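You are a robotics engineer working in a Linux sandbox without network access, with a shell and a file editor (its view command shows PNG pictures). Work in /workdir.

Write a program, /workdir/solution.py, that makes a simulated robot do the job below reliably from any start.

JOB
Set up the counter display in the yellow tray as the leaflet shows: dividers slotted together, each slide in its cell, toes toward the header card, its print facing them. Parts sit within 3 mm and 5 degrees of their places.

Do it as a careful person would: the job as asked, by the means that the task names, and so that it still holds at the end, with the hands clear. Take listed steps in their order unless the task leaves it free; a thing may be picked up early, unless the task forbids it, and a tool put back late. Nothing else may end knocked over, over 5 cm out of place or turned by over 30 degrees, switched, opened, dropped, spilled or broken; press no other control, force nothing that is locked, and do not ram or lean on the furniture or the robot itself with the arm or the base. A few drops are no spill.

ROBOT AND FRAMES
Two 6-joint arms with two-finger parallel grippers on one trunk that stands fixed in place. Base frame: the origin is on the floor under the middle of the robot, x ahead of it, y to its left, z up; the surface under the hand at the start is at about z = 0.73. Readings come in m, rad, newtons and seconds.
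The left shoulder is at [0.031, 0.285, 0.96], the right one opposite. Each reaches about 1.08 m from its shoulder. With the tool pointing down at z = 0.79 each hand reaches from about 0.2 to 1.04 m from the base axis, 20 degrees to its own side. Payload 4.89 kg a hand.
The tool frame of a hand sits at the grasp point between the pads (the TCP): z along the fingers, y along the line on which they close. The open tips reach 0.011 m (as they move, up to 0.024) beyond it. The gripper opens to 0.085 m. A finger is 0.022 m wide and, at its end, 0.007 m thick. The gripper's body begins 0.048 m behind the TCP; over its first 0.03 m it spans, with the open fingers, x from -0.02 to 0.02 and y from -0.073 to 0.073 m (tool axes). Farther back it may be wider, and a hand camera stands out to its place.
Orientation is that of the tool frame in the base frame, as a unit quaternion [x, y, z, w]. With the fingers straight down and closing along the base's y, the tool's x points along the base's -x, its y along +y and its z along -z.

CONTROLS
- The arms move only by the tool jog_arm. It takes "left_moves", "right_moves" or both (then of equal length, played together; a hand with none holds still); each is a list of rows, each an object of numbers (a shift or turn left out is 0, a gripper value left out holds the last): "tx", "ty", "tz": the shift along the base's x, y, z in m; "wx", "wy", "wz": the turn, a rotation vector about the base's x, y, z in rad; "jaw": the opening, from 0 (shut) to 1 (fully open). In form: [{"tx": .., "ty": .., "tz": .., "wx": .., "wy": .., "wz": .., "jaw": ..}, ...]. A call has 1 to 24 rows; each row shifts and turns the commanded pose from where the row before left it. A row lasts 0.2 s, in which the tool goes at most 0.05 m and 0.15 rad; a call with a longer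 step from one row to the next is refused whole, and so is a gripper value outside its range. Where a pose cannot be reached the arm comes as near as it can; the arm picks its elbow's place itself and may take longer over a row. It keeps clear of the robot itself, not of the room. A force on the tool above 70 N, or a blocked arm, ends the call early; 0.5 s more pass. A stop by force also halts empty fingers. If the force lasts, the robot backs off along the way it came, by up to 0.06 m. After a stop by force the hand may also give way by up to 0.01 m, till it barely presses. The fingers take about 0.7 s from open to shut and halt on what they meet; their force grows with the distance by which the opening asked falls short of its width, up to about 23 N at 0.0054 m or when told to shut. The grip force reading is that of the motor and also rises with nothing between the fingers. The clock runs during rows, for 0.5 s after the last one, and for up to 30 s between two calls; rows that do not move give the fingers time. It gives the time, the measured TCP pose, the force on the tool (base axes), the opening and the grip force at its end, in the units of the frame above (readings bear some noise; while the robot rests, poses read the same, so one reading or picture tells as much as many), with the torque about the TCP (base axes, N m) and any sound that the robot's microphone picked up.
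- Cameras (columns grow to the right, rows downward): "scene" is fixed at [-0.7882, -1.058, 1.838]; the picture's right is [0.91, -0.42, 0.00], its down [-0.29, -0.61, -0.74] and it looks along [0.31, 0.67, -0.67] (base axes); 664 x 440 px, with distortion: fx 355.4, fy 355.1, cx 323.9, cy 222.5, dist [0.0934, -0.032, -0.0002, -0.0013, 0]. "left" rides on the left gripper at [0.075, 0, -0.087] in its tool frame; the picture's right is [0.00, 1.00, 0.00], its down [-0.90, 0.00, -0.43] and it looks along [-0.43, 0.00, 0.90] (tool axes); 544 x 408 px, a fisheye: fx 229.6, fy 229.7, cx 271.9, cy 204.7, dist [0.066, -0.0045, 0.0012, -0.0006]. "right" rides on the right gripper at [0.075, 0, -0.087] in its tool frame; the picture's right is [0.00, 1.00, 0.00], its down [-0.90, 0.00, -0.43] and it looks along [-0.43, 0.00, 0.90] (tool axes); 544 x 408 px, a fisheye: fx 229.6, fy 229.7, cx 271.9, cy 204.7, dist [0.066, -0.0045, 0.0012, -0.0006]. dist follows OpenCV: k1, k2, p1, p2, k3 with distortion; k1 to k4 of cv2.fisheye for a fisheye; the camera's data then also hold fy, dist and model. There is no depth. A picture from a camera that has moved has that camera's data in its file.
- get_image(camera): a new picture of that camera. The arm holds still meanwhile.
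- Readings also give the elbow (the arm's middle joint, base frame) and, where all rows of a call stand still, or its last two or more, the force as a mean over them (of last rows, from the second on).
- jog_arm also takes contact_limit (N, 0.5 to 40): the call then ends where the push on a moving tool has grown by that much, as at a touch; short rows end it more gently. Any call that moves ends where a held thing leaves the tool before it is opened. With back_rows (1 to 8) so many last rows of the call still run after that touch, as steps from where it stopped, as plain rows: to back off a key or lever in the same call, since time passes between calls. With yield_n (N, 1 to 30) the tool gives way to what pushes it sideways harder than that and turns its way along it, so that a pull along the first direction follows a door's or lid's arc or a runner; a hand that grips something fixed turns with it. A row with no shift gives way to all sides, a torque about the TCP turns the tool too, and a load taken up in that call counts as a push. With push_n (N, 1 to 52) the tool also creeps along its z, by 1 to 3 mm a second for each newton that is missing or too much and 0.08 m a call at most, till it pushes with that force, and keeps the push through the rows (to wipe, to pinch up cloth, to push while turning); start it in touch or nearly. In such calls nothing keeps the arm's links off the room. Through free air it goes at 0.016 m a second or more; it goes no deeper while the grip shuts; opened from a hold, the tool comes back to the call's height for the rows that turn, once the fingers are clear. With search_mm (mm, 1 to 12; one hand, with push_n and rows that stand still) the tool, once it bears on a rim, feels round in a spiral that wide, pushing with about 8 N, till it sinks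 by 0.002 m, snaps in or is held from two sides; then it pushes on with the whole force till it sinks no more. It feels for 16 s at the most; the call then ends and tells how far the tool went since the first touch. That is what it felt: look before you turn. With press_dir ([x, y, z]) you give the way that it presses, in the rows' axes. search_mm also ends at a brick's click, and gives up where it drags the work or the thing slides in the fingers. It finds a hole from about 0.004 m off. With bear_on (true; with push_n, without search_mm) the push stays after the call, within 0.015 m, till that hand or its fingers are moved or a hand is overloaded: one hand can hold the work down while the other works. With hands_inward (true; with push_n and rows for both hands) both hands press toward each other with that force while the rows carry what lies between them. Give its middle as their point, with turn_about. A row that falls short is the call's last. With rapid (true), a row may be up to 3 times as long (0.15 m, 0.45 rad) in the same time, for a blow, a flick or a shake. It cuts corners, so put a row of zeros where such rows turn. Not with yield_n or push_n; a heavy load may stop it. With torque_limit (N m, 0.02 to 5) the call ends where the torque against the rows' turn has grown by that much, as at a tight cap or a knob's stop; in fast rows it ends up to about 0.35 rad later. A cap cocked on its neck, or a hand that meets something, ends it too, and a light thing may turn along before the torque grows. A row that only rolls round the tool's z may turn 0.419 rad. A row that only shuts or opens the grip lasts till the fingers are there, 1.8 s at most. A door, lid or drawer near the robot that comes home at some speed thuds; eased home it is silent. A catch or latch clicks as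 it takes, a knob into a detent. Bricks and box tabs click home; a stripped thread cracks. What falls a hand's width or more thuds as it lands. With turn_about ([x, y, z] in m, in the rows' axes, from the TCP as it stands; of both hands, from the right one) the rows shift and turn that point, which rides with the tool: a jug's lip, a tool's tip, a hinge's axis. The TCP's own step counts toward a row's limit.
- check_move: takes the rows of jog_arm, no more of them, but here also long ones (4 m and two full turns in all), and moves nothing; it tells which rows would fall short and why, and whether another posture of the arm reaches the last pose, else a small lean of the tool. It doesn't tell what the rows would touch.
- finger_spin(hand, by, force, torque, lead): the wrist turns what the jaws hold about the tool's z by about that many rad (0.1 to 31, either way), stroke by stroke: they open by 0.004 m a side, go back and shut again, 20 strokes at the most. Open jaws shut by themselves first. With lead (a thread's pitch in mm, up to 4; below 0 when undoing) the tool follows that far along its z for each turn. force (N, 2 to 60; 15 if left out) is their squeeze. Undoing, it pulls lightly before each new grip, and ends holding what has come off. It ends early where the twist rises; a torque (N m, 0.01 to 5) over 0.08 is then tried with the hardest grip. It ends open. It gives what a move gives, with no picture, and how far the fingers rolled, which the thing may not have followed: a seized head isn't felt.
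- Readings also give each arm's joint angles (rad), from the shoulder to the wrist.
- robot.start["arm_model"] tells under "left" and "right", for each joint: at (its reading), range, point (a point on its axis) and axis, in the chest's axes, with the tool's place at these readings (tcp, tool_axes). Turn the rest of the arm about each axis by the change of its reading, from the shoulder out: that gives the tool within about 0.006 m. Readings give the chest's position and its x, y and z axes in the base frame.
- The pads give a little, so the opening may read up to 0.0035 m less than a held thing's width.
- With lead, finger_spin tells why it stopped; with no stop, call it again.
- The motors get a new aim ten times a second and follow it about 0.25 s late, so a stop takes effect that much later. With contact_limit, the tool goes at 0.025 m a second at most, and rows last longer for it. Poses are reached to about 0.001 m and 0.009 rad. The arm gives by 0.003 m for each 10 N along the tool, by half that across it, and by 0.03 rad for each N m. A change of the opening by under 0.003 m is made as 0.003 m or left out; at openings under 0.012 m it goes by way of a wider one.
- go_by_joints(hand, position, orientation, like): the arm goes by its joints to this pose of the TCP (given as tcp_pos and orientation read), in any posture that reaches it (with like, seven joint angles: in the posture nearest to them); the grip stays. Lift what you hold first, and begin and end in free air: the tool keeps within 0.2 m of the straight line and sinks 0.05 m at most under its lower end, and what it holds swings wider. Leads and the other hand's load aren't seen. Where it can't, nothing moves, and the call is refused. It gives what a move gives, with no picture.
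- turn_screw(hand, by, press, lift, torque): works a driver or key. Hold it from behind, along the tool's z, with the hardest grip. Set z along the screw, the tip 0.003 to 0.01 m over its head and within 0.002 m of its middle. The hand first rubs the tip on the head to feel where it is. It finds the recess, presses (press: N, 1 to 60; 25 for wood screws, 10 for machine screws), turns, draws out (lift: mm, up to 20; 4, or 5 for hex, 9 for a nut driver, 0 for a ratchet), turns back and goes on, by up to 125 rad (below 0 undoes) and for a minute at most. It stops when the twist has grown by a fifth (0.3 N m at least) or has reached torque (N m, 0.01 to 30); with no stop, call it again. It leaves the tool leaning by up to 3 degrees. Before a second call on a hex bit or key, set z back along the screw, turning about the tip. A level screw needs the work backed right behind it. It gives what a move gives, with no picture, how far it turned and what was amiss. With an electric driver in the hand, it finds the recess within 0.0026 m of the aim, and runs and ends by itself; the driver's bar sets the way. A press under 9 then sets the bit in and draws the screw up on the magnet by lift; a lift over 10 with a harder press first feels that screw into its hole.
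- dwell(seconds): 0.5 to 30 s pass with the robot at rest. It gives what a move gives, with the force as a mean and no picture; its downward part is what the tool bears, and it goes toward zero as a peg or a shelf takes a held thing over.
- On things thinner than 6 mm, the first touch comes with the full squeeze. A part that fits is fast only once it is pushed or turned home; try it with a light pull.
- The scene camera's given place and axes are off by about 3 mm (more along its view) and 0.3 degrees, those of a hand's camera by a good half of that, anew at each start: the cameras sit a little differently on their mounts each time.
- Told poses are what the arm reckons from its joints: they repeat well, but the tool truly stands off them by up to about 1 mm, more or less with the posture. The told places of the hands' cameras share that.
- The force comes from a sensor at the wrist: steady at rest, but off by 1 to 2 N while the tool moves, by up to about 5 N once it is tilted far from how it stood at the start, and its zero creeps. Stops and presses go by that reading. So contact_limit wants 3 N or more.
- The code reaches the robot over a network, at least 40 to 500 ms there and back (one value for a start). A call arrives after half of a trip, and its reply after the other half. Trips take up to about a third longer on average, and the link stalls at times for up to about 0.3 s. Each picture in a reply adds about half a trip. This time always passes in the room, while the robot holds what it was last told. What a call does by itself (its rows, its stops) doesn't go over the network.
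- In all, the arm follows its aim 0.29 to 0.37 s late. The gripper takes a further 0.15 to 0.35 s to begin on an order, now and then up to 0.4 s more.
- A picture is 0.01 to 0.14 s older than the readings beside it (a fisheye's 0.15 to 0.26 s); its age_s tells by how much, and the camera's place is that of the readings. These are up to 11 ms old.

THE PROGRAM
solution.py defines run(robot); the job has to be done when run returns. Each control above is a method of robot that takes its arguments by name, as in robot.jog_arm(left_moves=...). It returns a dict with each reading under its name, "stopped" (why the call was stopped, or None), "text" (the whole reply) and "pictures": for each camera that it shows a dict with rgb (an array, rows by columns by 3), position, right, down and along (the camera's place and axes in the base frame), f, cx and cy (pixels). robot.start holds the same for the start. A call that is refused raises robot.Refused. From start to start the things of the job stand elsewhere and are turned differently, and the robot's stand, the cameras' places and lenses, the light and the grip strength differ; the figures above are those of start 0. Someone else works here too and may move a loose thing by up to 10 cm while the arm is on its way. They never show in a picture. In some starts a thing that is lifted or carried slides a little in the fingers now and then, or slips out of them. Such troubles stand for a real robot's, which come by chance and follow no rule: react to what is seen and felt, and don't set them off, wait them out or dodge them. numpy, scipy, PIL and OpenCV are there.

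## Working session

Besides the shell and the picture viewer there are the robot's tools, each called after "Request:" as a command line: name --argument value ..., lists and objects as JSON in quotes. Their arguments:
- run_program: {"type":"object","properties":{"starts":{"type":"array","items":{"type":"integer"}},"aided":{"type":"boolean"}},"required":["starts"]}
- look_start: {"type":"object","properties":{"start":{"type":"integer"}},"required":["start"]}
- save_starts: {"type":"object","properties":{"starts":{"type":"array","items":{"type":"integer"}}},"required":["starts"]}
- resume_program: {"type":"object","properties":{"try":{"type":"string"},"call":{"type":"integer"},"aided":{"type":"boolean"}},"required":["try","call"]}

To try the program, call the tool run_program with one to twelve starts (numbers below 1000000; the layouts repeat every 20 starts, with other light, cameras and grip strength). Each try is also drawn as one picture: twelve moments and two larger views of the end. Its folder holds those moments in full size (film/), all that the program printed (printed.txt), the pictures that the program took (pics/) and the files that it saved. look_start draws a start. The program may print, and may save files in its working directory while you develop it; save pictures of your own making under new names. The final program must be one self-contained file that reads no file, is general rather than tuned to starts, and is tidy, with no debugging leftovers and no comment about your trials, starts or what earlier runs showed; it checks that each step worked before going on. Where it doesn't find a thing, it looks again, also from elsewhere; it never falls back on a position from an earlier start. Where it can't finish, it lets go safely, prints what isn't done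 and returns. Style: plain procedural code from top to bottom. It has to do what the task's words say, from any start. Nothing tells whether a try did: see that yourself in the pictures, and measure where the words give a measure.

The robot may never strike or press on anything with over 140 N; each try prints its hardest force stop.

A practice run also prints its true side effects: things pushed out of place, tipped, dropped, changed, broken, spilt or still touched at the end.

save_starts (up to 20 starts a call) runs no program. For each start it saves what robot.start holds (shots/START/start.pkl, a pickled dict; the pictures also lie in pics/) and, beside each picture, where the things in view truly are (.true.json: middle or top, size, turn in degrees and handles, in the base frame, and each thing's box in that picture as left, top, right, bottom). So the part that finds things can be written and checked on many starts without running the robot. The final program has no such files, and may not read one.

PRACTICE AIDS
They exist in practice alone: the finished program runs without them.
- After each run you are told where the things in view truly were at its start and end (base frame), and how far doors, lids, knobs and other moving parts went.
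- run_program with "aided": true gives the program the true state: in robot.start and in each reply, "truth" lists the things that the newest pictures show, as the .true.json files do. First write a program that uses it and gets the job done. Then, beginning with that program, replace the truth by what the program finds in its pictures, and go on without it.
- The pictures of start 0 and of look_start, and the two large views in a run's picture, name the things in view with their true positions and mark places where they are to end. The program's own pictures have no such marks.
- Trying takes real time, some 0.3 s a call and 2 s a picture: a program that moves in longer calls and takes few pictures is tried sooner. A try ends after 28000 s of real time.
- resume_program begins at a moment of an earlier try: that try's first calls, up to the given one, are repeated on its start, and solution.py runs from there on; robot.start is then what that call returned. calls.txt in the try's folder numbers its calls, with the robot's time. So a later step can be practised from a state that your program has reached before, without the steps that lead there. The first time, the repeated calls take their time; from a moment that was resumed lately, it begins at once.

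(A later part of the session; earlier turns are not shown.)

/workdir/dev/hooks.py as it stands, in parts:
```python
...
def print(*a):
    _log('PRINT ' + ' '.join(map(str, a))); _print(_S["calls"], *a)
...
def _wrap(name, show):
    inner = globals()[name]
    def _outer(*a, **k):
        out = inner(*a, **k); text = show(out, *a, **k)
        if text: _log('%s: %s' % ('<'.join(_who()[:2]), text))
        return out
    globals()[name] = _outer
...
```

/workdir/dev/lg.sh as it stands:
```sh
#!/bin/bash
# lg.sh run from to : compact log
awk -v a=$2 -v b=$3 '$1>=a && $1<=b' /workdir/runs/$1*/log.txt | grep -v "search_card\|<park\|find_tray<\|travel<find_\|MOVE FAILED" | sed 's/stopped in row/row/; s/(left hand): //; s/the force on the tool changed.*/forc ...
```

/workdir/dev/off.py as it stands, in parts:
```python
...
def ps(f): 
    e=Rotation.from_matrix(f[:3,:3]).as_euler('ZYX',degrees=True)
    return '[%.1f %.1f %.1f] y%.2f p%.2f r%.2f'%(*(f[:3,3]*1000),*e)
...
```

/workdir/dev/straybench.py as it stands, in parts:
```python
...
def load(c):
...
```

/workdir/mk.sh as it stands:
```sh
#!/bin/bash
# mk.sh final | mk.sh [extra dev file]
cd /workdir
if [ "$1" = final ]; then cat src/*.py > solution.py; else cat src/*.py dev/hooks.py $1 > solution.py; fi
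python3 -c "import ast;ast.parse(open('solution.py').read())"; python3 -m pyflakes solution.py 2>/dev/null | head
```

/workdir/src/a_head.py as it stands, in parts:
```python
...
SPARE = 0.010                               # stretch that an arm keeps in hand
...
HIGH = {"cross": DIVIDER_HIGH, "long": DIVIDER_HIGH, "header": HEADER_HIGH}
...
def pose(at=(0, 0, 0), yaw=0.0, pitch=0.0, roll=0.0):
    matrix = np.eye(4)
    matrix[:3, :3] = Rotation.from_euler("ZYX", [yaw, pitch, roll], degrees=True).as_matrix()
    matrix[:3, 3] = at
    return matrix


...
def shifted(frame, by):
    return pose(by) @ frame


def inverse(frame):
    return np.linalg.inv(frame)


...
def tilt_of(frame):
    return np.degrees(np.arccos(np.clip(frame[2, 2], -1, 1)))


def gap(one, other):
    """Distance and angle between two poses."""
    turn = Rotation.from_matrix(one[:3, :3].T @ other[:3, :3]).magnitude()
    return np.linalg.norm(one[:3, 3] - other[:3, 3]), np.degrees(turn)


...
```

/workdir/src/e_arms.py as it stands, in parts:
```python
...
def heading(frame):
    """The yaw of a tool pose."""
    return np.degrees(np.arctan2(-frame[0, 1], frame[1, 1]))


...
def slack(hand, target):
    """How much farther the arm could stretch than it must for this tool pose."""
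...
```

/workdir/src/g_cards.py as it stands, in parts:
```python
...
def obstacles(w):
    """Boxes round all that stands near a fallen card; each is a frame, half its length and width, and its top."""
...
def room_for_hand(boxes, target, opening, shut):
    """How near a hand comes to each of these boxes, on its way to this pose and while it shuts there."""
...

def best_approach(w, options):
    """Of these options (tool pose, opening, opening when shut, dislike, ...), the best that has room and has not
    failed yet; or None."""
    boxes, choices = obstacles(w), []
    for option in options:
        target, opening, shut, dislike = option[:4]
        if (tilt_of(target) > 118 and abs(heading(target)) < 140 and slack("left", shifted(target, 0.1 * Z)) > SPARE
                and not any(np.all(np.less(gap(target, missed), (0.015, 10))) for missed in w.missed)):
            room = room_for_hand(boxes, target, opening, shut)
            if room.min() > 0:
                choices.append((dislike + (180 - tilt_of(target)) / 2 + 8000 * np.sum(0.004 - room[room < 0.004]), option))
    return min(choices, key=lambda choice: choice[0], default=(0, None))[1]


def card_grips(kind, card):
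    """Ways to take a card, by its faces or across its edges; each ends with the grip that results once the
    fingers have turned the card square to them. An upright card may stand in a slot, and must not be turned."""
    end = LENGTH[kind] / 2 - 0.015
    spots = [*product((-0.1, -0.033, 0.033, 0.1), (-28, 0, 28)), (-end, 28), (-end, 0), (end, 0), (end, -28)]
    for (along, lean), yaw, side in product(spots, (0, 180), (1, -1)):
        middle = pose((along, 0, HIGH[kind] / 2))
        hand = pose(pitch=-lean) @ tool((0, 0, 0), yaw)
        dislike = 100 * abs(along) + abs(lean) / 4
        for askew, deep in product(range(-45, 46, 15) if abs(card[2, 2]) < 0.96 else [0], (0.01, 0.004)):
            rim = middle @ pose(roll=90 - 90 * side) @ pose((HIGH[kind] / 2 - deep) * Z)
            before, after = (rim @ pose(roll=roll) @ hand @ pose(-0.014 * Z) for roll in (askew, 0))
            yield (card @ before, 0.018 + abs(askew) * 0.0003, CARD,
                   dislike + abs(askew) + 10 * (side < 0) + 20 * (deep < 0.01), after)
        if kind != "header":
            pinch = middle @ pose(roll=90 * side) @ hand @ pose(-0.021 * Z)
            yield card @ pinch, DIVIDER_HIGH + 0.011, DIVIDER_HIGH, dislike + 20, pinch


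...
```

```bash
cd /workdir; cat src/h_slides.py src/i_run.py; cat dev/hooks.py dev/drops.py dev/gripbench.py dev/verdict.py
```

```text
# ---------------------------------------------------------------- setting the slides

def cell_of(colour, foot):
    row, column = {"blue": (1, 1), "pink": (1, -1), "orange": (-1, 1), "green": (-1, -1)}[colour]
    return pose((CROSS_X + row * CELL_X / 2, (column + SIDE[foot] / 2) * CELL_Y, FLOOR))


def strap_grip(yaw, lean):
    """The tool's pose in a slide's frame for a grip on the strap, fore and aft, with the tips above the sole."""
    high = 0.016 + 0.011 * abs(np.sin(np.radians(lean))) + 0.014 * np.cos(np.radians(lean))
    return tool((STRAP, 0, high), yaw, lean) @ pose(-0.008 * Z)


def can_reach(hand, target):
    """Whether a hand can work at this pose and above it, with its body and its camera higher than the tray."""
    return (abs(heading(target)) < 135 and tilt_of(target) > 133 and placed(target, CAMERA)[2] > TABLE + 0.085
            and all(slack(hand, shifted(target, lift * Z)) > SPARE for lift in (0, CARRY)))


def slide_grip(places):
    """A grip with which the right arm reaches a slide at all these places, or None."""
    side = -90 if places[-1][0, 0] > 0 else 90
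    for yaw, lean in ((side, -25), (side, -12), (side, 0), (-side, 0), (-side, 15), (side, 15)):
        if all(can_reach("right", place @ strap_grip(yaw, lean)) for place in places):
            return strap_grip(yaw, lean)
    return None


def nearly_at(hand, place, grip):
    """The pose closest to its place, rolled if need be, to which a hand can bring a slide; or None."""
    for roll in sorted(range(-35, 36, 5), key=abs):
        slide = place @ pose((0, 0, 0.016 + 0.02 * abs(np.sin(np.radians(roll)))), roll=roll) @ pose(-0.016 * Z)
        if can_reach(hand, slide @ grip):
            return slide
    return None


def look_down_on(w, slide, grip):
    """A picture from straight above a slide, with the hand turned as for this grip."""
    return look_from(w, "right", camera_at(slide[:3, 3] + 0.19 * Z, heading(slide @ grip), -25), TABLE + 0.1)


def unset(w, colour):
    return [(colour, foot) for foot in SIDE if (colour, foot) not in w.done]


def find_slide(w, colour):
    """A slide of this colour that has not been set yet. If none stands about, it is taken to be astray in the tray."""
    done = [w.tray @ cell_of(*slide) for slide in w.done]
    for x, y, yaw in ((0.02, -0.54, -90), (0.05, -0.2, 90), (-0.05, -0.7, -90), (0.0, -0.3, -90), (0.0, 0.1, -90)):
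        view = look_from(w, "right", camera_over(w.tray, (x - w.offset, y, 0.31), yaw, -15))
        for slide in search_slides(view, colour):
            if all(gap(slide, other)[0] > 0.02 for other in done + w.missed):
                return slide
    w.slide, w.spot, w.missed = unset(w, colour)[0], w.tray, []
    raise Trouble(f"no {colour} slide was found")


def read_foot(view, slide):
    """The foot that is printed on a slide, or None if the word is not clear."""
    scores = word_scores(view, slide)
    foot = max(scores, key=scores.get)
    return foot if scores[foot] > max(0.4, scores[OTHER[foot]] + 0.08) else None


def read_slide(w, colour, guess, grip):
    """The exact pose of a slide, and its foot."""
    view = look_down_on(w, guess, grip)
    slide, share = fit_slide(view, guess, colour)
    if share < 0.7:
        w.missed.append(guess)
        raise Trouble(f"the {colour} slide is not where it was")
    foot = read_foot(view, slide)
    if foot is None:
        raise Trouble(f"the word on the {colour} slide could not be read")
    if (colour, foot) in w.done:
        recheck_slide(w, (colour, foot))
        raise Trouble(f"both {colour} slides read as {foot} ones")
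    return slide, foot


def draw_slide_near(w, slide):
    """Takes a slide that is out of reach by the sides of its heel, and draws it toward the arm."""
    grip = tool((-0.04, 0, 0.01), 0 if slide[0, 0] > 0 else 180, 35) @ pose(-0.021 * Z)
    travel(w, "right", shifted(slide @ grip, 0.05 * Z), opening=0.054)
    if feel(w, "right", slide @ grip) > 0.005:
        raise Trouble("the fingers met something beside the slide")
    set_jaws(w, "right", 0.033)
    feel(w, "right", shifted(w.at["right"], -0.045 * facing(slide)[:3, 0]), 10)
    let_go(w, "right", 0.054)


def take_slide(w, hand, slide, grip):
    w.hand, w.grip, w.spot = hand, grip, slide
    move(w, hand, shifted(slide @ grip, 0.032 * Z), pace=0.02, opening=SLIDE_OPEN)
    if feel(w, hand, slide @ grip) > 0.009:
        raise Trouble("the fingers met something above the slide")
    grasp(w, hand, SLIDE_SHUT, (SLIDE_SHUT, STRAP_LONG))


def take_from_table(w, colour):
    cells = [w.tray @ cell_of(colour, foot) for foot in SIDE]
    for _ in range(4):
        slide = find_slide(w, colour)
        grip = slide_grip([slide, *cells])
        if grip is not None:
            slide, foot = read_slide(w, colour, slide, grip)
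            w.slide, w.missed = (colour, foot), []
            return take_slide(w, "right", slide, grip)
        draw_slide_near(w, slide)
    raise Trouble(f"the {colour} slide is out of reach")


def find_stray(w, colour):
    """The pose of a slide that has left the fingers, from pictures all round the place; or None."""
    others = [w.tray @ cell_of(*slide) for slide in w.done if slide[0] == colour]
    for yaws, out in (((-100, 0, 100), 0.1), ((120, 40, -60), 0.13)):
        posts = [pose((*w.spot[:2, 3], TABLE), yaw) @ camera_at((-out, 0, 0.25), lean=10) for yaw in yaws]
        slide = search_stray([look_from(w, "right", post) for post in posts], colour, w.spot[:3, 3], others)
        if slide is not None:
            return slide
    return None


def take_stray(w, slide):
    """Takes a slide, however it lies, with the hand and the grip that bring it best into its cell."""
    choices = []
    for hand, yaw, lean in product(SIDE, (-90, 90), range(-95, 96, 5)):
        grip = strap_grip(yaw, lean)
        laid = nearly_at(hand, w.tray @ cell_of(*w.slide), grip)
        if laid is not None and can_reach(hand, slide @ grip):
            cost = (180 - tilt_of(slide @ grip)) ** 2 + 0.5 * lean ** 2 + 3 * tilt_of(laid) ** 2
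            choices.append((cost + 400 * (hand == "left"), hand, yaw, lean))
    if not choices:
        raise Trouble("the slide lies so that it cannot be taken")
    _, hand, yaw, lean = min(choices)
    park(w, OTHER[hand])
    travel(w, hand, shifted(slide @ strap_grip(yaw, lean), 0.04 * Z), opening=SLIDE_OPEN)
    take_slide(w, hand, slide, strap_grip(yaw, lean))


def see_slide(w):
    """Looks whether the slide has slid in the fingers, and if so, how it lies now."""
    view = look(w, w.hand)
    see_tray(w, view)
    model = slide_model(w.slide[0], (w.width[w.hand] + 0.004) / STRAP_LONG)
    held = w.at[w.hand] @ inverse(w.grip)
    slide, share = fit_pose([view], held, model, [0.0001, 0.003, 0.0005, 1, 1, 0.5], (8, 5, 3, 2))
    if share < 0.4:
        slide, share = fit_pose([view], held, model, [0.0001, 0.008, 0.005, 12, 2, 2], (8, 5, 3, 2))
    if share > 0.55 and np.any(np.greater(gap(slide, held), (0.0025, 8))):
        w.grip = inverse(slide) @ w.at[w.hand]


def laying(w, lift):
    """The tool pose that holds the slide so high above its place."""
    if not w.holds[w.hand]:
        raise Trouble("the slide slipped out of the fingers")
    slide = nearly_at(w.hand, w.tray @ cell_of(*w.slide), w.grip)
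    if slide is None:
        raise Trouble("the slide's cell is out of reach")
    return shifted(slide @ w.grip, lift * Z)


def carry_slide(w):
    above = laying(w, CARRY)
    travel(w, w.hand, above, max(above[2, 3], w.at[w.hand][2, 3] + 0.05), pace=0.03)
    see_slide(w)
    move(w, w.hand, laying(w, 0.042), pace=0.01)


def lay_slide(w):
    """Lowers the held slide to its cell's floor, and lets go of it."""
    if feel(w, w.hand, laying(w, 0.005), 3) > 0.007:
        raise Trouble("the slide did not enter its cell")
    feel(w, w.hand, laying(w, 0.0015), 5, 0.002)
    let_go(w, w.hand, SLIDE_OPEN - 0.004)


def settle_slide(w):
    """Checks and measures the slide in its cell, and shifts it until it lies true."""
    park(w, "left")
    (colour, foot), cell = w.slide, cell_of(*w.slide)
    for tries_left in (3, 2, 1, 0):
        grip = slide_grip([w.tray @ cell])
        if grip is None:
            raise Trouble("the tray is out of reach")
        view = look_down_on(w, w.tray @ cell, grip)
        see_tray(w, view)
        slide, share = fit_slide(view, w.tray @ cell, colour)
        distance, angle = gap(slide, w.tray @ cell)
        if share < 0.7 or distance > 0.012:
            raise Trouble(f"the {colour} slide is not lying in its cell")
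        if read_foot(view, slide) == OTHER[foot]:
            w.slide = colour, OTHER[foot]
            w.done = [other for other in w.done if other != w.slide]
            raise Trouble(f"the {colour} slide lies in the other foot's cell")
        if distance < (0.0016 if tries_left > 1 else 0.0022) and angle < 3:
            w.done.append(w.slide)
            w.slide = None
            return
        if tries_left:
            take_slide(w, "right", slide, grip)
            lay_slide(w)
    raise Trouble(f"the {colour} slide does not stay in its place")


def recheck_slide(w, slide):
    w.done.remove(slide)
    w.slide, w.spot = slide, w.tray @ cell_of(*slide)
    settle_slide(w)


def set_slide(w, colour):
    park(w, "left")
    stray = find_stray(w, colour) if w.slide else None
    if stray is None or (tilt_of(stray) < 10 and stray[2, 3] < TABLE + 0.008 and gap(stray, w.tray)[0] > TRAY_X):
        w.slide = None
        take_from_table(w, colour)
    elif np.any(np.greater(gap(stray, w.tray @ cell_of(*w.slide)), (0.01, 10))):
        take_stray(w, stray)
    if w.holds[w.hand]:
        carry_slide(w)
        lay_slide(w)
    settle_slide(w)


def set_pair(w, colour):
    while unset(w, colour):
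        set_slide(w, colour)


def check_slides(w):
    """Looks at all slides together, and closely at any that seems to have been shifted."""
    for colour in HUES:
        set_pair(w, colour)
    view = look_from(w, "right", camera_over(w.tray, (0, -0.06, 0.27), -90, -25))
    see_tray(w, view)
    places = {slide: w.tray @ cell_of(*slide) for slide in w.done}
    for slide, place in places.items():
        seen, share = fit_slide(view, place, slide[0], (4, 2, 2))
        if share < 0.4 or np.any(np.greater(gap(seen, place), (0.002, 3))):
            recheck_slide(w, slide)


# ---------------------------------------------------------------- the job

def check_display(w):
    """Looks at the whole display once more, with both cameras, since the fingers may hide a part from one."""
    parts = [(f"the {colour} {foot} slide", cell_of(colour, foot), slide_model(colour)) for colour, foot in w.done]
    parts += [(f"a {kind} divider", place, top_model(0.12)) for kind, place in w.cards if kind != "header"]
    for hand, y, yaw in (("left", 0, 0), ("right", -0.1, -90)):
        park(w, OTHER[hand])
        view = look_from(w, hand, camera_over(w.tray, (0, y, 0.33), yaw, -20))
        see_tray(w, view)
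        fits = [fit_pose([view], w.tray @ place, model, flat(0.002, 2), (3, 2, 2)) for _, place, model in parts]
        parts = [part for part, (seen, share) in zip(parts, fits)
                 if share < 0.5 or gap(seen, w.tray @ part[1])[0] > 0.003]
        if not parts:
            return
    raise Trouble(f"{parts[0][0]} is not seen in its place")


def set_down(w, hand):
    """Lowers what a hand holds until it rests on something, and lets go."""
    feel(w, hand, shifted(w.at[hand], (TABLE + 0.025 - w.at[hand][2, 3]) * Z), 3)
    let_go(w, hand, w.width[hand] + 0.026)


def start_afresh(w):
    """Draws both hands back and finds the tray again."""
    if w.slide and w.holds[w.hand]:
        set_down(w, w.hand)
    if w.card and w.holds["right"]:
        w.hand, w.grip = "right", inverse(w.spot) @ w.at["right"]
        return let_go(w, "left", JAW_SPAN, 0.06)
    for hand in ("right", "left"):
        park(w, hand)
    hand = "right" if w.holds["left"] else "left"
    find_tray(w, hand)
    park(w, hand)


def persist(w, step, *arguments):
    for tries_left in reversed(range(TRIES)):
        try:
            if tries_left < TRIES - 1:
                start_afresh(w)
            return step(w, *arguments)
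        except (Trouble, w.robot.Refused) as trouble:
            if not tries_left:
                raise
            print(f"Trying again: {trouble}.")


def clear_hands(w):
    """Leaves anything that is still held on the tray, and draws the hands back."""
    for hand in sorted(("right", "left"), key=w.holds.get):
        try:
            if w.holds[hand]:
                travel(w, hand, shifted(w.at[hand], w.tray[:3, 3] + 0.22 * Z - w.at[hand][:3, 3]))
                set_down(w, hand)
            park(w, hand)
        except (Trouble, w.robot.Refused) as trouble:
            print(f"The {hand} hand is not clear: {trouble}.")


def run(robot):
    w = SimpleNamespace(
        robot=robot, at={}, width={}, holds=dict.fromkeys(SIDE, False),     # the newest readings
        mount={hand: np.zeros(6) for hand in SIDE},                         # errors of the cameras' mounts
        tray=None, offset=0.0, stand=None, slots=list(STAND_SLOTS),         # slots that still hold a divider
        card=None, slide=None,                                              # the thing in work
        hand="right", grip=np.eye(4), spot=None,                            # how it is held, and where it was last
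        missed=[], cards=[], done=[])                                       # failed grips; the cards and slides set
    note(w, robot.start)
    steps = [(f"calibrating the {hand} camera", calibrate, hand) for hand in ("right", "left")]
    steps += [("bringing the tray within reach", draw_tray_near),
              ("the cross divider", set_card, "cross", pose((CROSS_X, 0, FLOOR), 90))]
    steps += [("a long divider", set_card, "long", pose((CROSS_X, y, FLOOR))) for y in (-CELL_Y, 0, CELL_Y)]
    steps += [("keeping the tray within reach", draw_tray_near)]
    steps += [(f"the {colour} slides", set_pair, colour) for colour in HUES]
    steps += [("checking the slides", check_slides), ("the header card", set_card, "header", HEADER_PLACE),
              ("putting the tray back", put_tray_back), ("the last check", check_display)]
    for number, (_, *step) in enumerate(steps):
        try:
            persist(w, *step)
        except (Trouble, robot.Refused) as trouble:
            print(f"Stopped: {trouble}. Not done: {', '.join(name for name, *_ in steps[number:])}.")
            break
    clear_hands(w)


# ======== development hooks (never part of the final program)
import pickle as _pk, sys as _sys, time as _time
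np.set_printoptions(precision=4, suppress=True, linewidth=200)
_S = {"n": 0, "t": 0, "truth": [], "calls": 0, "w": None, "log": None, "known": []}
def _log(text):
    _S["log"].write('%3d %4.0f %s\n' % (_S["calls"], _S["t"], text)); _S["log"].flush()
_print = print
def print(*a):
    _log('PRINT ' + ' '.join(map(str, a))); _print(_S["calls"], *a)
def _ps(f):
    e = Rotation.from_matrix(f[:3, :3]).as_euler('ZYX', degrees=True)
    return '[%.1f %.1f %.1f] y%.1f p%.1f r%.1f' % (*(f[:3, 3] * 1000), *e)
def _pt(f):
    return '[%.1f %.1f %.1f] h%.1f' % (*(f[:3, 3] * 1000), heading(f))
def _who(k=2):
    f = _sys._getframe(k); names = []
    while f is not None and f.f_code.co_name not in ('run', 'persist', 'work'):
        if not f.f_code.co_name.startswith(('_', '<')) and f.f_code.co_name not in ('move', 'move_card', 'look_from', 'fit_slide'): names.append(f.f_code.co_name)
        f = f.f_back
    return names
class _Robot:
    def __init__(s, r): s.r = r; s.start = r.start; s.Refused = r.Refused
    def __getattr__(s, name):
        def call(**kw):
            _S["calls"] += 1
            out = getattr(s.r, name)(**kw)
            _S["t"] = out.get("time", _S["t"]); _S["truth"] = out.get("truth", _S["truth"])
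            if name == 'jog_arm':
                _S["last"] = out
                for line in out["text"].split('\n'):
                    if any(k in line.lower() for k in ('sound', 'heard', 'thud', 'click')): _log('SOUND ' + line[:200])
            return out
        return call
def _wrap(name, show):
    inner = globals()[name]
    def _outer(*a, **k):
        out = inner(*a, **k); text = show(out, *a, **k)
        if text: _log('%s: %s' % ('<'.join(_who()[:2]), text))
        return out
    globals()[name] = _outer
def _jog(out, w, hand, steps, opening=None, **k):
    _S["w"] = w; L = _S["last"]
    return '%s %s F%s w%.1f g%.1f %s' % (hand[0], _pt(w.at[hand]), L[hand + '_contact_force'], w.width[hand] * 1000, L[hand + '_finger_force'], ('STOP ' + out[:110]) if out else '')
def _look(out, w, hand):
    _pk.dump({"mount": w.mount[hand], "tray": w.tray, "at": dict(w.at), "w": {k: v for k, v in vars(w).items() if k != 'robot'}, "truth": _S["truth"]}, open('v%03d.pkl' % _S["calls"], 'wb')); _S["n"] += 1
    new = [t for t in _S["truth"] if not any(t['name'] == k['name'] and np.linalg.norm(np.subtract(t['centre'], k['centre'])) < 0.0025 and abs(wrapped(t['yaw'] - k['yaw'])) < 2 for k in _S["known"])]
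    _S["known"] += new
    return 'LOOK %s ' % hand + ' '.join('%s%s y%g t%g' % (t['name'][:7], t['centre'], t['yaw'], t['tilt']) for t in new)
def _fit(out, views, frame, model, spread, reaches=None):
    who = _who(3)
    if any(n.startswith('search') or n == 'fit_tray' for n in who): return None
    return 'fit %s sh%.2f' % (_ps(out[0]), out[1]) + (' intray %s' % _ps(inverse(_S["tray"]) @ out[0]) if "tray" in _S and 'see_stand' not in who else '')
def _tray(out, *a, **k):
    if any(n.startswith('search') for n in _who(3)): return None
    _S["tray"] = out[0]
    return 'tray %s sh%.2f' % (_ps(out[0]), out[1])
_wrap('jog', _jog); _wrap('look', _look); _wrap('fit_pose', _fit); _wrap('fit_tray', _tray)
_wrap('fit_mount', lambda out, *a: 'mount %s tray %s sh%.2f' % (out[0] * 1000, _ps(out[1]), out[2]))
for _n in ('search_tray', 'search_stand'): _wrap(_n, lambda out, *a: 'found ' + (_ps(out) if out is not None else 'None'))
_wrap('search_slides', lambda out, v, c: c + ' ' + ' | '.join(map(_ps, out)))
_wrap('word_scores', lambda out, *a: 'WORD L%.2f R%.2f' % (out['left'], out['right']))
_wrap('seated', lambda out, *a: 'SEATED %s' % out)
_move = move
def move(w, hand, *t, **k):
    try: return _move(w, hand, *t, **k)
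    except Trouble:
        _log('MOVE FAILED %s %s wanted %s slack %.3f %s' % (hand, _pt(w.at[hand]), _pt(t[-1]), slack(hand, t[-1]), _S["last"]["text"][:260].replace('\n', ' '))); raise
_persist = persist
_S["step"] = -1
def persist(w, step, *a):
    _S["step"] += 1
    if "_RESUME" in globals():
        n, f = _RESUME
        if _S["step"] < n: return
        if _S["step"] == n:
            vars(w).update(_pk.load(open(f, 'rb'))); note(w, w.robot.start)
            if "_patch" in globals(): _patch(w)
    _pk.dump({k: v for k, v in vars(w).items() if k != 'robot'}, open('w%03d.pkl' % _S["calls"], 'wb'))
    _log('=== %d %s %s' % (_S["step"], step.__name__, a))
    return _persist(w, step, *a)
_run = run
def run(robot):
    t = _time.time(); _S["log"] = open('log.txt', 'w')
    try: (globals().get('_resume') or _run)(_Robot(robot))
    finally: print('END real %.0f s, sim %.0f s, calls %d, looks %d' % (_time.time() - t, _S["t"], _S["calls"], _S["n"]))
_wrap('search_stray', lambda out, *a: 'STRAY ' + (_ps(out) if out is not None else 'None'))
_wrap('search_card', lambda out, v, k, *a: 'CARD ' + (_ps(out[0] @ pose(HIGH[k] / 2 * Z)) + ' sh%.2f' % out[1] if out[0] is not None else 'None'))
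_wrap('see_card', lambda out, w: 'GRIP %s intray %s' % (_ps(w.grip), _ps(inverse(w.tray) @ w.at["left"] @ inverse(w.grip))))
_wrap('right_way_up', lambda out, views, k, c: 'WAYUP kept %s %.3f %.3f' % (out is c, *[np.mean([upside_evidence(v, k, x) for v in views]) for x in (c, c @ pose(HIGH[k] * Z, roll=180))]))

# deliberate card drops, to exercise the recovery
_D = {"rng": None, "left": 0, "phase": 0, "seen": 0}
_SKIP = globals().get("_SKIP", ("set_pair", "check_slides"))
_jog2 = jog
def jog(w, hand, steps, opening=None, **k):
    who = _who(1)
    if _D["left"] and w.card and hand == "left" and w.holds["left"] and opening is None and who[1:2] in (["lift_card"], ["insert_card"]):
        _D["seen"] += 1
        if _D["seen"] > _D["phase"]:
            n = int(len(steps) * _D["rng"].uniform(0.5 if who[1] == "lift_card" else 0.0, 1)); _D["left"] -= 1
            _D["seen"] = 0; _D["phase"] = _D["rng"].choice([1, 1, 2])
            rows = [dict(zip(("tx", "ty", "tz", "wx", "wy", "wz"), map(float, s))) for s in list(steps[:n + 4]) + [np.zeros(6)] * 3][:24]
            rows[min(n, len(rows) - 3)]["jaw"] = (w.width["left"] + 0.012) / JAW_SPAN
            note(w, w.robot.jog_arm(left_moves=rows)); _log('DROP in %s row %d of %d at %s' % (who[1], n, len(steps), _pt(w.at["left"])))
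            note(w, w.robot.jog_arm(left_moves=[{"tz": 0.0}] * 2))
            return "dropped on purpose"
    return _jog2(w, hand, steps, opening, **k)
_persist2 = persist
def persist(w, step, *a):
    if step.__name__ in _SKIP: _S["step"] += 1; return
    if step.__name__ == "set_card":
        _D["rng"] = np.random.default_rng(int(abs(w.robot.start["left_tcp_pos"][0]) * 1e4) + _S["step"] + 1000 * globals().get("_SEED", 0))
        _D.update(left=globals().get("_N", 1), seen=0, phase=_D["rng"].choice([0, 1, 1, 1, 1, 2, 2, 3]))
    return _persist2(w, step, *a)
exec(open('/workdir/dev/off.py').read())
import re,sys,time
from multiprocessing import Pool
cases=[]
for d in sorted(glob.glob('/workdir/runs/%s'%sys.argv[1])):
    best={}
    for l in open(d+'/log.txt'):
        m=re.search(r'CARD \[(\S+) (\S+) (\S+)\] y(\S+) p(\S+) r(\S+) sh(\S+)',l)
        if m:
            c=int(l.split()[0]); v=list(map(float,m.groups()))
            if c not in best or v[6]>best[c][6]: best[c]=v
    cases+=[(d,c,v) for c,v in best.items()]
def one(a):
    d,c,v=a; w=SimpleNamespace(**pickle.load(open(d+'/v%03d.pkl'%c,'rb'))['w']); w.missed=[]
    card=pose(np.array(v[:3])/1000,*v[3:6])@pose(-HIGH[w.card]/2*Z); t=time.time()
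    o=best_approach(w,card_grips(w.card,card)); s='%s %d %s %s -> '%(d[-12:],c,w.card,v[:6])
    if o is None:
        out=[]
        g=globals(); g['reach_for_card']=lambda w,t,*a:(_ for _ in ()).throw(Trouble('touch '+ps(inverse(pose(np.array(v[:3])/1000,v[3]))@t@pose(0.021*Z))+' room %.1f'%(1000*room_for_hand(obstacles(w),t,0,0).min())))
        try: draw_card_out(w,card)
        except Trouble as e: return s+'NONE; '+str(e)
    return s+'open %.0f grip %s tilt %.0f room %.1f (%.1fs)'%(o[1]*1000,np.round(o[4][:3,3]*1000),180-tilt_of(o[0]),1000*room_for_hand(obstacles(w),*o[:3]).min(),time.time()-t)
with Pool(2) as p: print('\n'.join(p.map(one,cases)))
"""verdict.py < text of the run's reply: measures the end truth against the places"""
import re,sys,numpy as np
for line in sys.stdin:
    if line.startswith('start '): print(line[:150].strip())
    if not line.startswith('truly, at the end'): continue
    T=[(n.strip(),np.array(eval(p))*1000,float(a)) for n,p,a in re.findall(r'[:;] ([^;\[]+) middle (\[[^\]]+\]), turned (\S+) degrees',line)]
    _,c,a=[t for t in T if 'tray' in t[0]][0]
    # the turn is rounded to a degree: refine it from the parts themselves
    cells={'blue':(71,1),'pink':(71,-1),'orange':(-75,1),'green':(-75,-1)}
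    def errs(yaw):
        r=np.radians(yaw+90); R=np.array([[np.cos(r),np.sin(r)],[-np.sin(r),np.cos(r)]]); out=[]
        for n,p,t in T:
            q=R@(p-c)[:2]; d=(t-yaw+180)%360-180
            if 'slide' in n:
                x,s=cells[n.split()[0]]; e=min((q-(x,s*y) for y in (33.5,100.5)),key=np.linalg.norm); out.append((n,e,p[2]-756,d))
            elif 'one-slot' in n: out.append((n,min((q-(-2,y) for y in (-67,0,67)),key=np.linalg.norm),p[2]-751,(d)%180-90))
            elif 'three' in n: out.append((n,q-(-2,0),p[2]-751,(d+90)%180-90))
            elif 'header' in n: out.append((n,q-(148.5,0),p[2]-801,d))
        return out
    best=min(np.arange(a-0.5,a+0.51,0.05),key=lambda y:sum(min(np.sum(e[1]**2),25) for e in errs(y)))
    E=errs(best); w=max(E,key=lambda e:np.linalg.norm([*e[1],e[2]]))
    print('   parts %d worst %.1f mm (%s) angle %.1f |'%(len(E),np.linalg.norm([*w[1],w[2]]),w[0],max(abs(e[3]) for e in E)),' '.join('%.1f'%np.linalg.norm([*e[1],e[2]]) for e in E))
```

```bash
cd /workdir; cat > /tmp/h1.py <<'E'
exec(open('/workdir/dev/off.py').read())
import re
d='/workdir/runs/027_start310'; c=310
for l in open(d+'/log.txt'):
    m=re.search(r'CARD \[(\S+) (\S+) (\S+)\] y(\S+) p(\S+) r(\S+) sh(\S+)',l)
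    if m and int(l.split()[0])==c: v=list(map(float,m.groups())); print(v)
w=SimpleNamespace(**pickle.load(open(d+'/v%03d.pkl'%c,'rb'))['w']); w.missed=[]
card=pose(np.array(v[:3])/1000,*v[3:6])@pose(-HIGH[w.card]/2*Z)
print(ps(inverse(w.tray)@card), w.done, len(w.cards))
boxes=obstacles(w); out=[]
for o in card_grips(w.card,card):
    t=o[0]
    if tilt_of(t)>118 and abs(heading(t))<140 and slack('left',shifted(t,0.1*Z))>SPARE:
        r=room_for_hand(boxes,*o[:3]); out.append((r.min(),int(r.argmin()),o[1],o[3],ps(inverse(w.tray)@t),tilt_of(t)))
for x in sorted(out,reverse=True)[:12]: print(x)
E
./mk.sh final; python3 /tmp/h1.py; dev/lg.sh 027_start310 305 335 200
```

```text
[680.1, 152.3, 772.3, -15.5, 0.3, 90.4, 0.96]
[680.0, 152.0, 772.2, -15.4, 0.3, 91.1, 0.96]
[680.0, 152.1, 772.4, -15.5, 0.4, 91.3, 0.97]
[14.7 88.7 43.9] y-16.23 p0.40 r91.30 [] 4
(np.float64(-0.0006665506846010305), 10, 0.0315, 48.3, '[-54.7 -31.8 51.0] y163.77 p-0.40 r133.70', np.float64(133.69866572197733))
(np.float64(-0.001117916938343809), 4, 0.0315, 78.3, '[48.0 84.9 53.7] y163.77 p-0.40 r-136.30', np.float64(136.2985389192401))
(np.float64(-0.0012489217921454396), 10, 0.0315, 68.3, '[-56.4 -37.6 50.9] y163.77 p-0.40 r133.70', np.float64(133.69866572197733))
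(np.float64(-0.002015539059894572), 10, 0.0315, 75.3, '[-49.8 -38.3 49.7] y-175.16 p-19.30 r130.00', np.float64(127.35275635351066))
(np.float64(-0.0020165105584326326), 10, 0.0315, 55.3, '[-60.7 -28.9 49.9] y142.79 p18.55 r130.31', np.float64(127.82672885426757))
(np.float64(-0.0021017769958389635), 4, 0.0315, 65.0, '[-81.3 116.3 54.5] y163.77 p-0.40 r-136.30', np.float64(136.2985389192401))
(np.float64(-0.002277622398586969), 10, 0.0315, 75.3, '[-62.4 -34.6 49.8] y142.79 p18.55 r130.31', np.float64(127.82672885426757))
(np.float64(-0.002360056097743597), 12, 0.0315, 65.3, '[52.3 76.2 52.4] y143.55 p-20.22 r-132.59', np.float64(129.42362192037638))
(np.float64(-0.002468372663271913), 9, 0.0315, 58.3, '[-17.0 97.6 54.1] y163.77 p-0.40 r-136.30', np.float64(136.2985389192401))
(np.float64(-0.002501736549882942), 10, 0.0315, 55.3, '[-48.1 -32.5 49.8] y-175.16 p-19.30 r130.00', np.float64(127.35275635351066))
(np.float64(-0.002502949714240789), 12, 0.0315, 85.3, '[54.0 81.9 52.5] y143.55 p-20.22 r-132.59', np.float64(129.42362192037638))
(np.float64(-0.0025542605551440514), 10, 0.0315, 82.0, '[-114.1 -19.6 50.2] y-175.16 p-19.30 r130.00', np.float64(127.35275635351066))
305  774 jog: l [706.5 224.9 926.0] h74.2 F[0.0, 0.7, -1.4] w84.8 g0.1 
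306  774 find_fallen_card: LOOK left 
307  776 jog: l [726.8 294.6 917.0] h74.3 F[-0.8, 0.9, -0.6] w84.8 g0.0 
308  776 find_fallen_card: LOOK left 
309  778 jog: l [747.2 371.9 915.7] h74.3 F[-0.5, 1.0, -0.9] w84.8 g0.1 
310  778 find_fallen_card: LOOK left 
310  778 best_of: CARD [680.1 152.3 772.3] y-15.5 p0.3 r90.4 sh0.96
310  778 best_of: CARD [680.0 152.0 772.2] y-15.4 p0.3 r91.1 sh0.96
310  778 best_of: CARD [680.0 152.1 772.4] y-15.5 p0.4 r91.3 sh0.97
310  778 find_fallen_card: WAYUP kept True 0.130 -0.130
312  801 jog: l [622.9 71.4 919.7] h-15.6 F[2.4, -0.5, -1.8] w32.0 g0.0 
314  807 jog: l [623.2 71.2 804.9] h-16.2 F[2.4, -0.2, -1.3] w32.0 g0.0 
315  812 jog: l [630.3 95.8 781.9] h-15.6 F[2.2, -0.4, -0.5] w32.0 g0.0 STOP row 20 force
316  814 jog: l [630.3 95.6 784.2] h-15.0 F[1.7, -0.9, 3.9] w14.8 g42.8 
317  816 jog: l [630.5 96.1 802.9] h-14.9 F[1.8, -0.2, 2.7] w11.2 g43.6 
318  816 take_fallen_card: LOOK left header [0.68, 0.154, 0.782] y-16 t79
318  816 take_fallen_card: tray [684.5 129.6 730.0] y0.8 sh0.90
319  819 jog: l [630.2 96.1 890.8] h-15.6 F[2.1, -0.3, -2.1] w2.8 g38.6 
320  821 jog: l [626.3 39.6 891.4] h-15.6 F[1.8, -0.2, -2.0] w2.8 g38.3 
321  825 jog: l [825.3 163.0 936.6] h-89.0 F[0.3, 0.4, -1.4] w2.8 g38.3 
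322  825 insert_card: LOOK left display[0.679, 0.104, 0.756] y-89 t0 three-s[0.677, 0.103, 0.751] y-89 t0 one-slo[0.675, 0.171, 0.751] y1 t0 one-slo[0.677, 0.104, 0.751] y1 t0 one-slo[0.679, 0.037, 0.
322  825 see_tray: tray [679.9 120.6 730.0] y1.1 sh0.33
322  825 PRINT Trying again: the tray is not where it was.
323  830 jog: l [449.6 449.4 1000.3] h-0.5 F[0.9, -0.2, -2.0] w2.8 g38.7 
324  834 jog: r [675.3 50.2 1042.7] h-0.1 F[-0.1, -0.4, 0.1] w84.8 g0.1 
326  839 jog: r [449.4 -448.9 1000.6] h-0.0 F[-0.5, 0.0, 0.2] w84.8 g0.1 
327  843 jog: l [645.7 105.2 1000.0] h-0.5 F[1.2, -0.1, -1.7] w2.8 g39.0 
328  848 jog: l [821.3 141.0 937.9] h-88.4 F[0.3, 0.0, -2.0] w2.8 g38.2 
329  848 insert_card: LOOK left header [0.822, 0.107, 0.862] y-88 t1
329  848 see_tray: tray [680.0 102.9 730.0] y1.3 sh0.81
330  853 jog: r [661.6 102.3 926.9] h1.7 F[-0.6, -1.7, -0.2] w84.8 g0.1 
331  853 see_card: LOOK right 
331  853 see_card: tray [680.6 105.7 730.0] y1.1 sh0.94
331  853 see_card: WAYUP kept True 0.177 -0.177
331  853 insert_card: GRIP [-33.4 0.6 143.3] y180.0 p-0.6 r180.0 intray [141.8 -0.0 65.1] y-89.7 p-0.6 r0.2
332  854 jog: l [820.9 139.7 935.1] h-88.9 F[0.6, -0.3, -1.1] w2.8 g38.6 
333  856 jog: l [822.6 139.6 919.2] h-88.9 F[-0.1, -0.5, -1.4] w2.8 g38.5 
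334  858 jog: l [822.5 139.6 919.2] h-88.4 F[0.5, -0.2, -1.4] w2.8 g38.8 
335  859 jog: l [822.5 139.5 919.1] h-88.9 F[0.6, 0.2, -1.1] w2.8 g38.5 
```

```bash
cd /workdir; cp -r src bak/src_c9a; python3 - <<'E'
import re
p='src/g_cards.py'; s=open(p).read()
old=s[s.index("def best_approach"):s.index("def card_grips")]
new='''def best_approach(w, options):
    """Of these options (tool pose, opening, opening when shut, dislike, ...), the best that has room and has not
    failed yet; or None. The wide header card leaves little choice, so for it the hand may graze a box."""
    boxes, choices = obstacles(w), []
    for option in options:
        target, opening, shut, dislike = option[:4]
        if (tilt_of(target) > 118 and abs(heading(target)) < 140 and slack("left", shifted(target, 0.1 * Z)) > SPARE
                and not any(np.all(np.less(gap(target, missed), (0.015, 10))) for missed in w.missed)):
            room = room_for_hand(boxes, target, opening, shut)
            if room.min() > (-0.0025 if w.card == "header" else 0):
                cramped = np.sum(0.004 - room[room < 0.004])
                choices.append((dislike + (180 - tilt_of(target)) / 2 + 8000 * cramped, option))
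    return min(choices, key=lambda choice: choice[0], default=(0, None))[1]


'''
open(p,'w').write(s.replace(old,new))
E
cat >> dev/hooks.py <<'E'
_wrap('load_on', lambda out, *a: 'LOAD %.2f' % out)
E
./mk.sh
```

```text
(no output)
```

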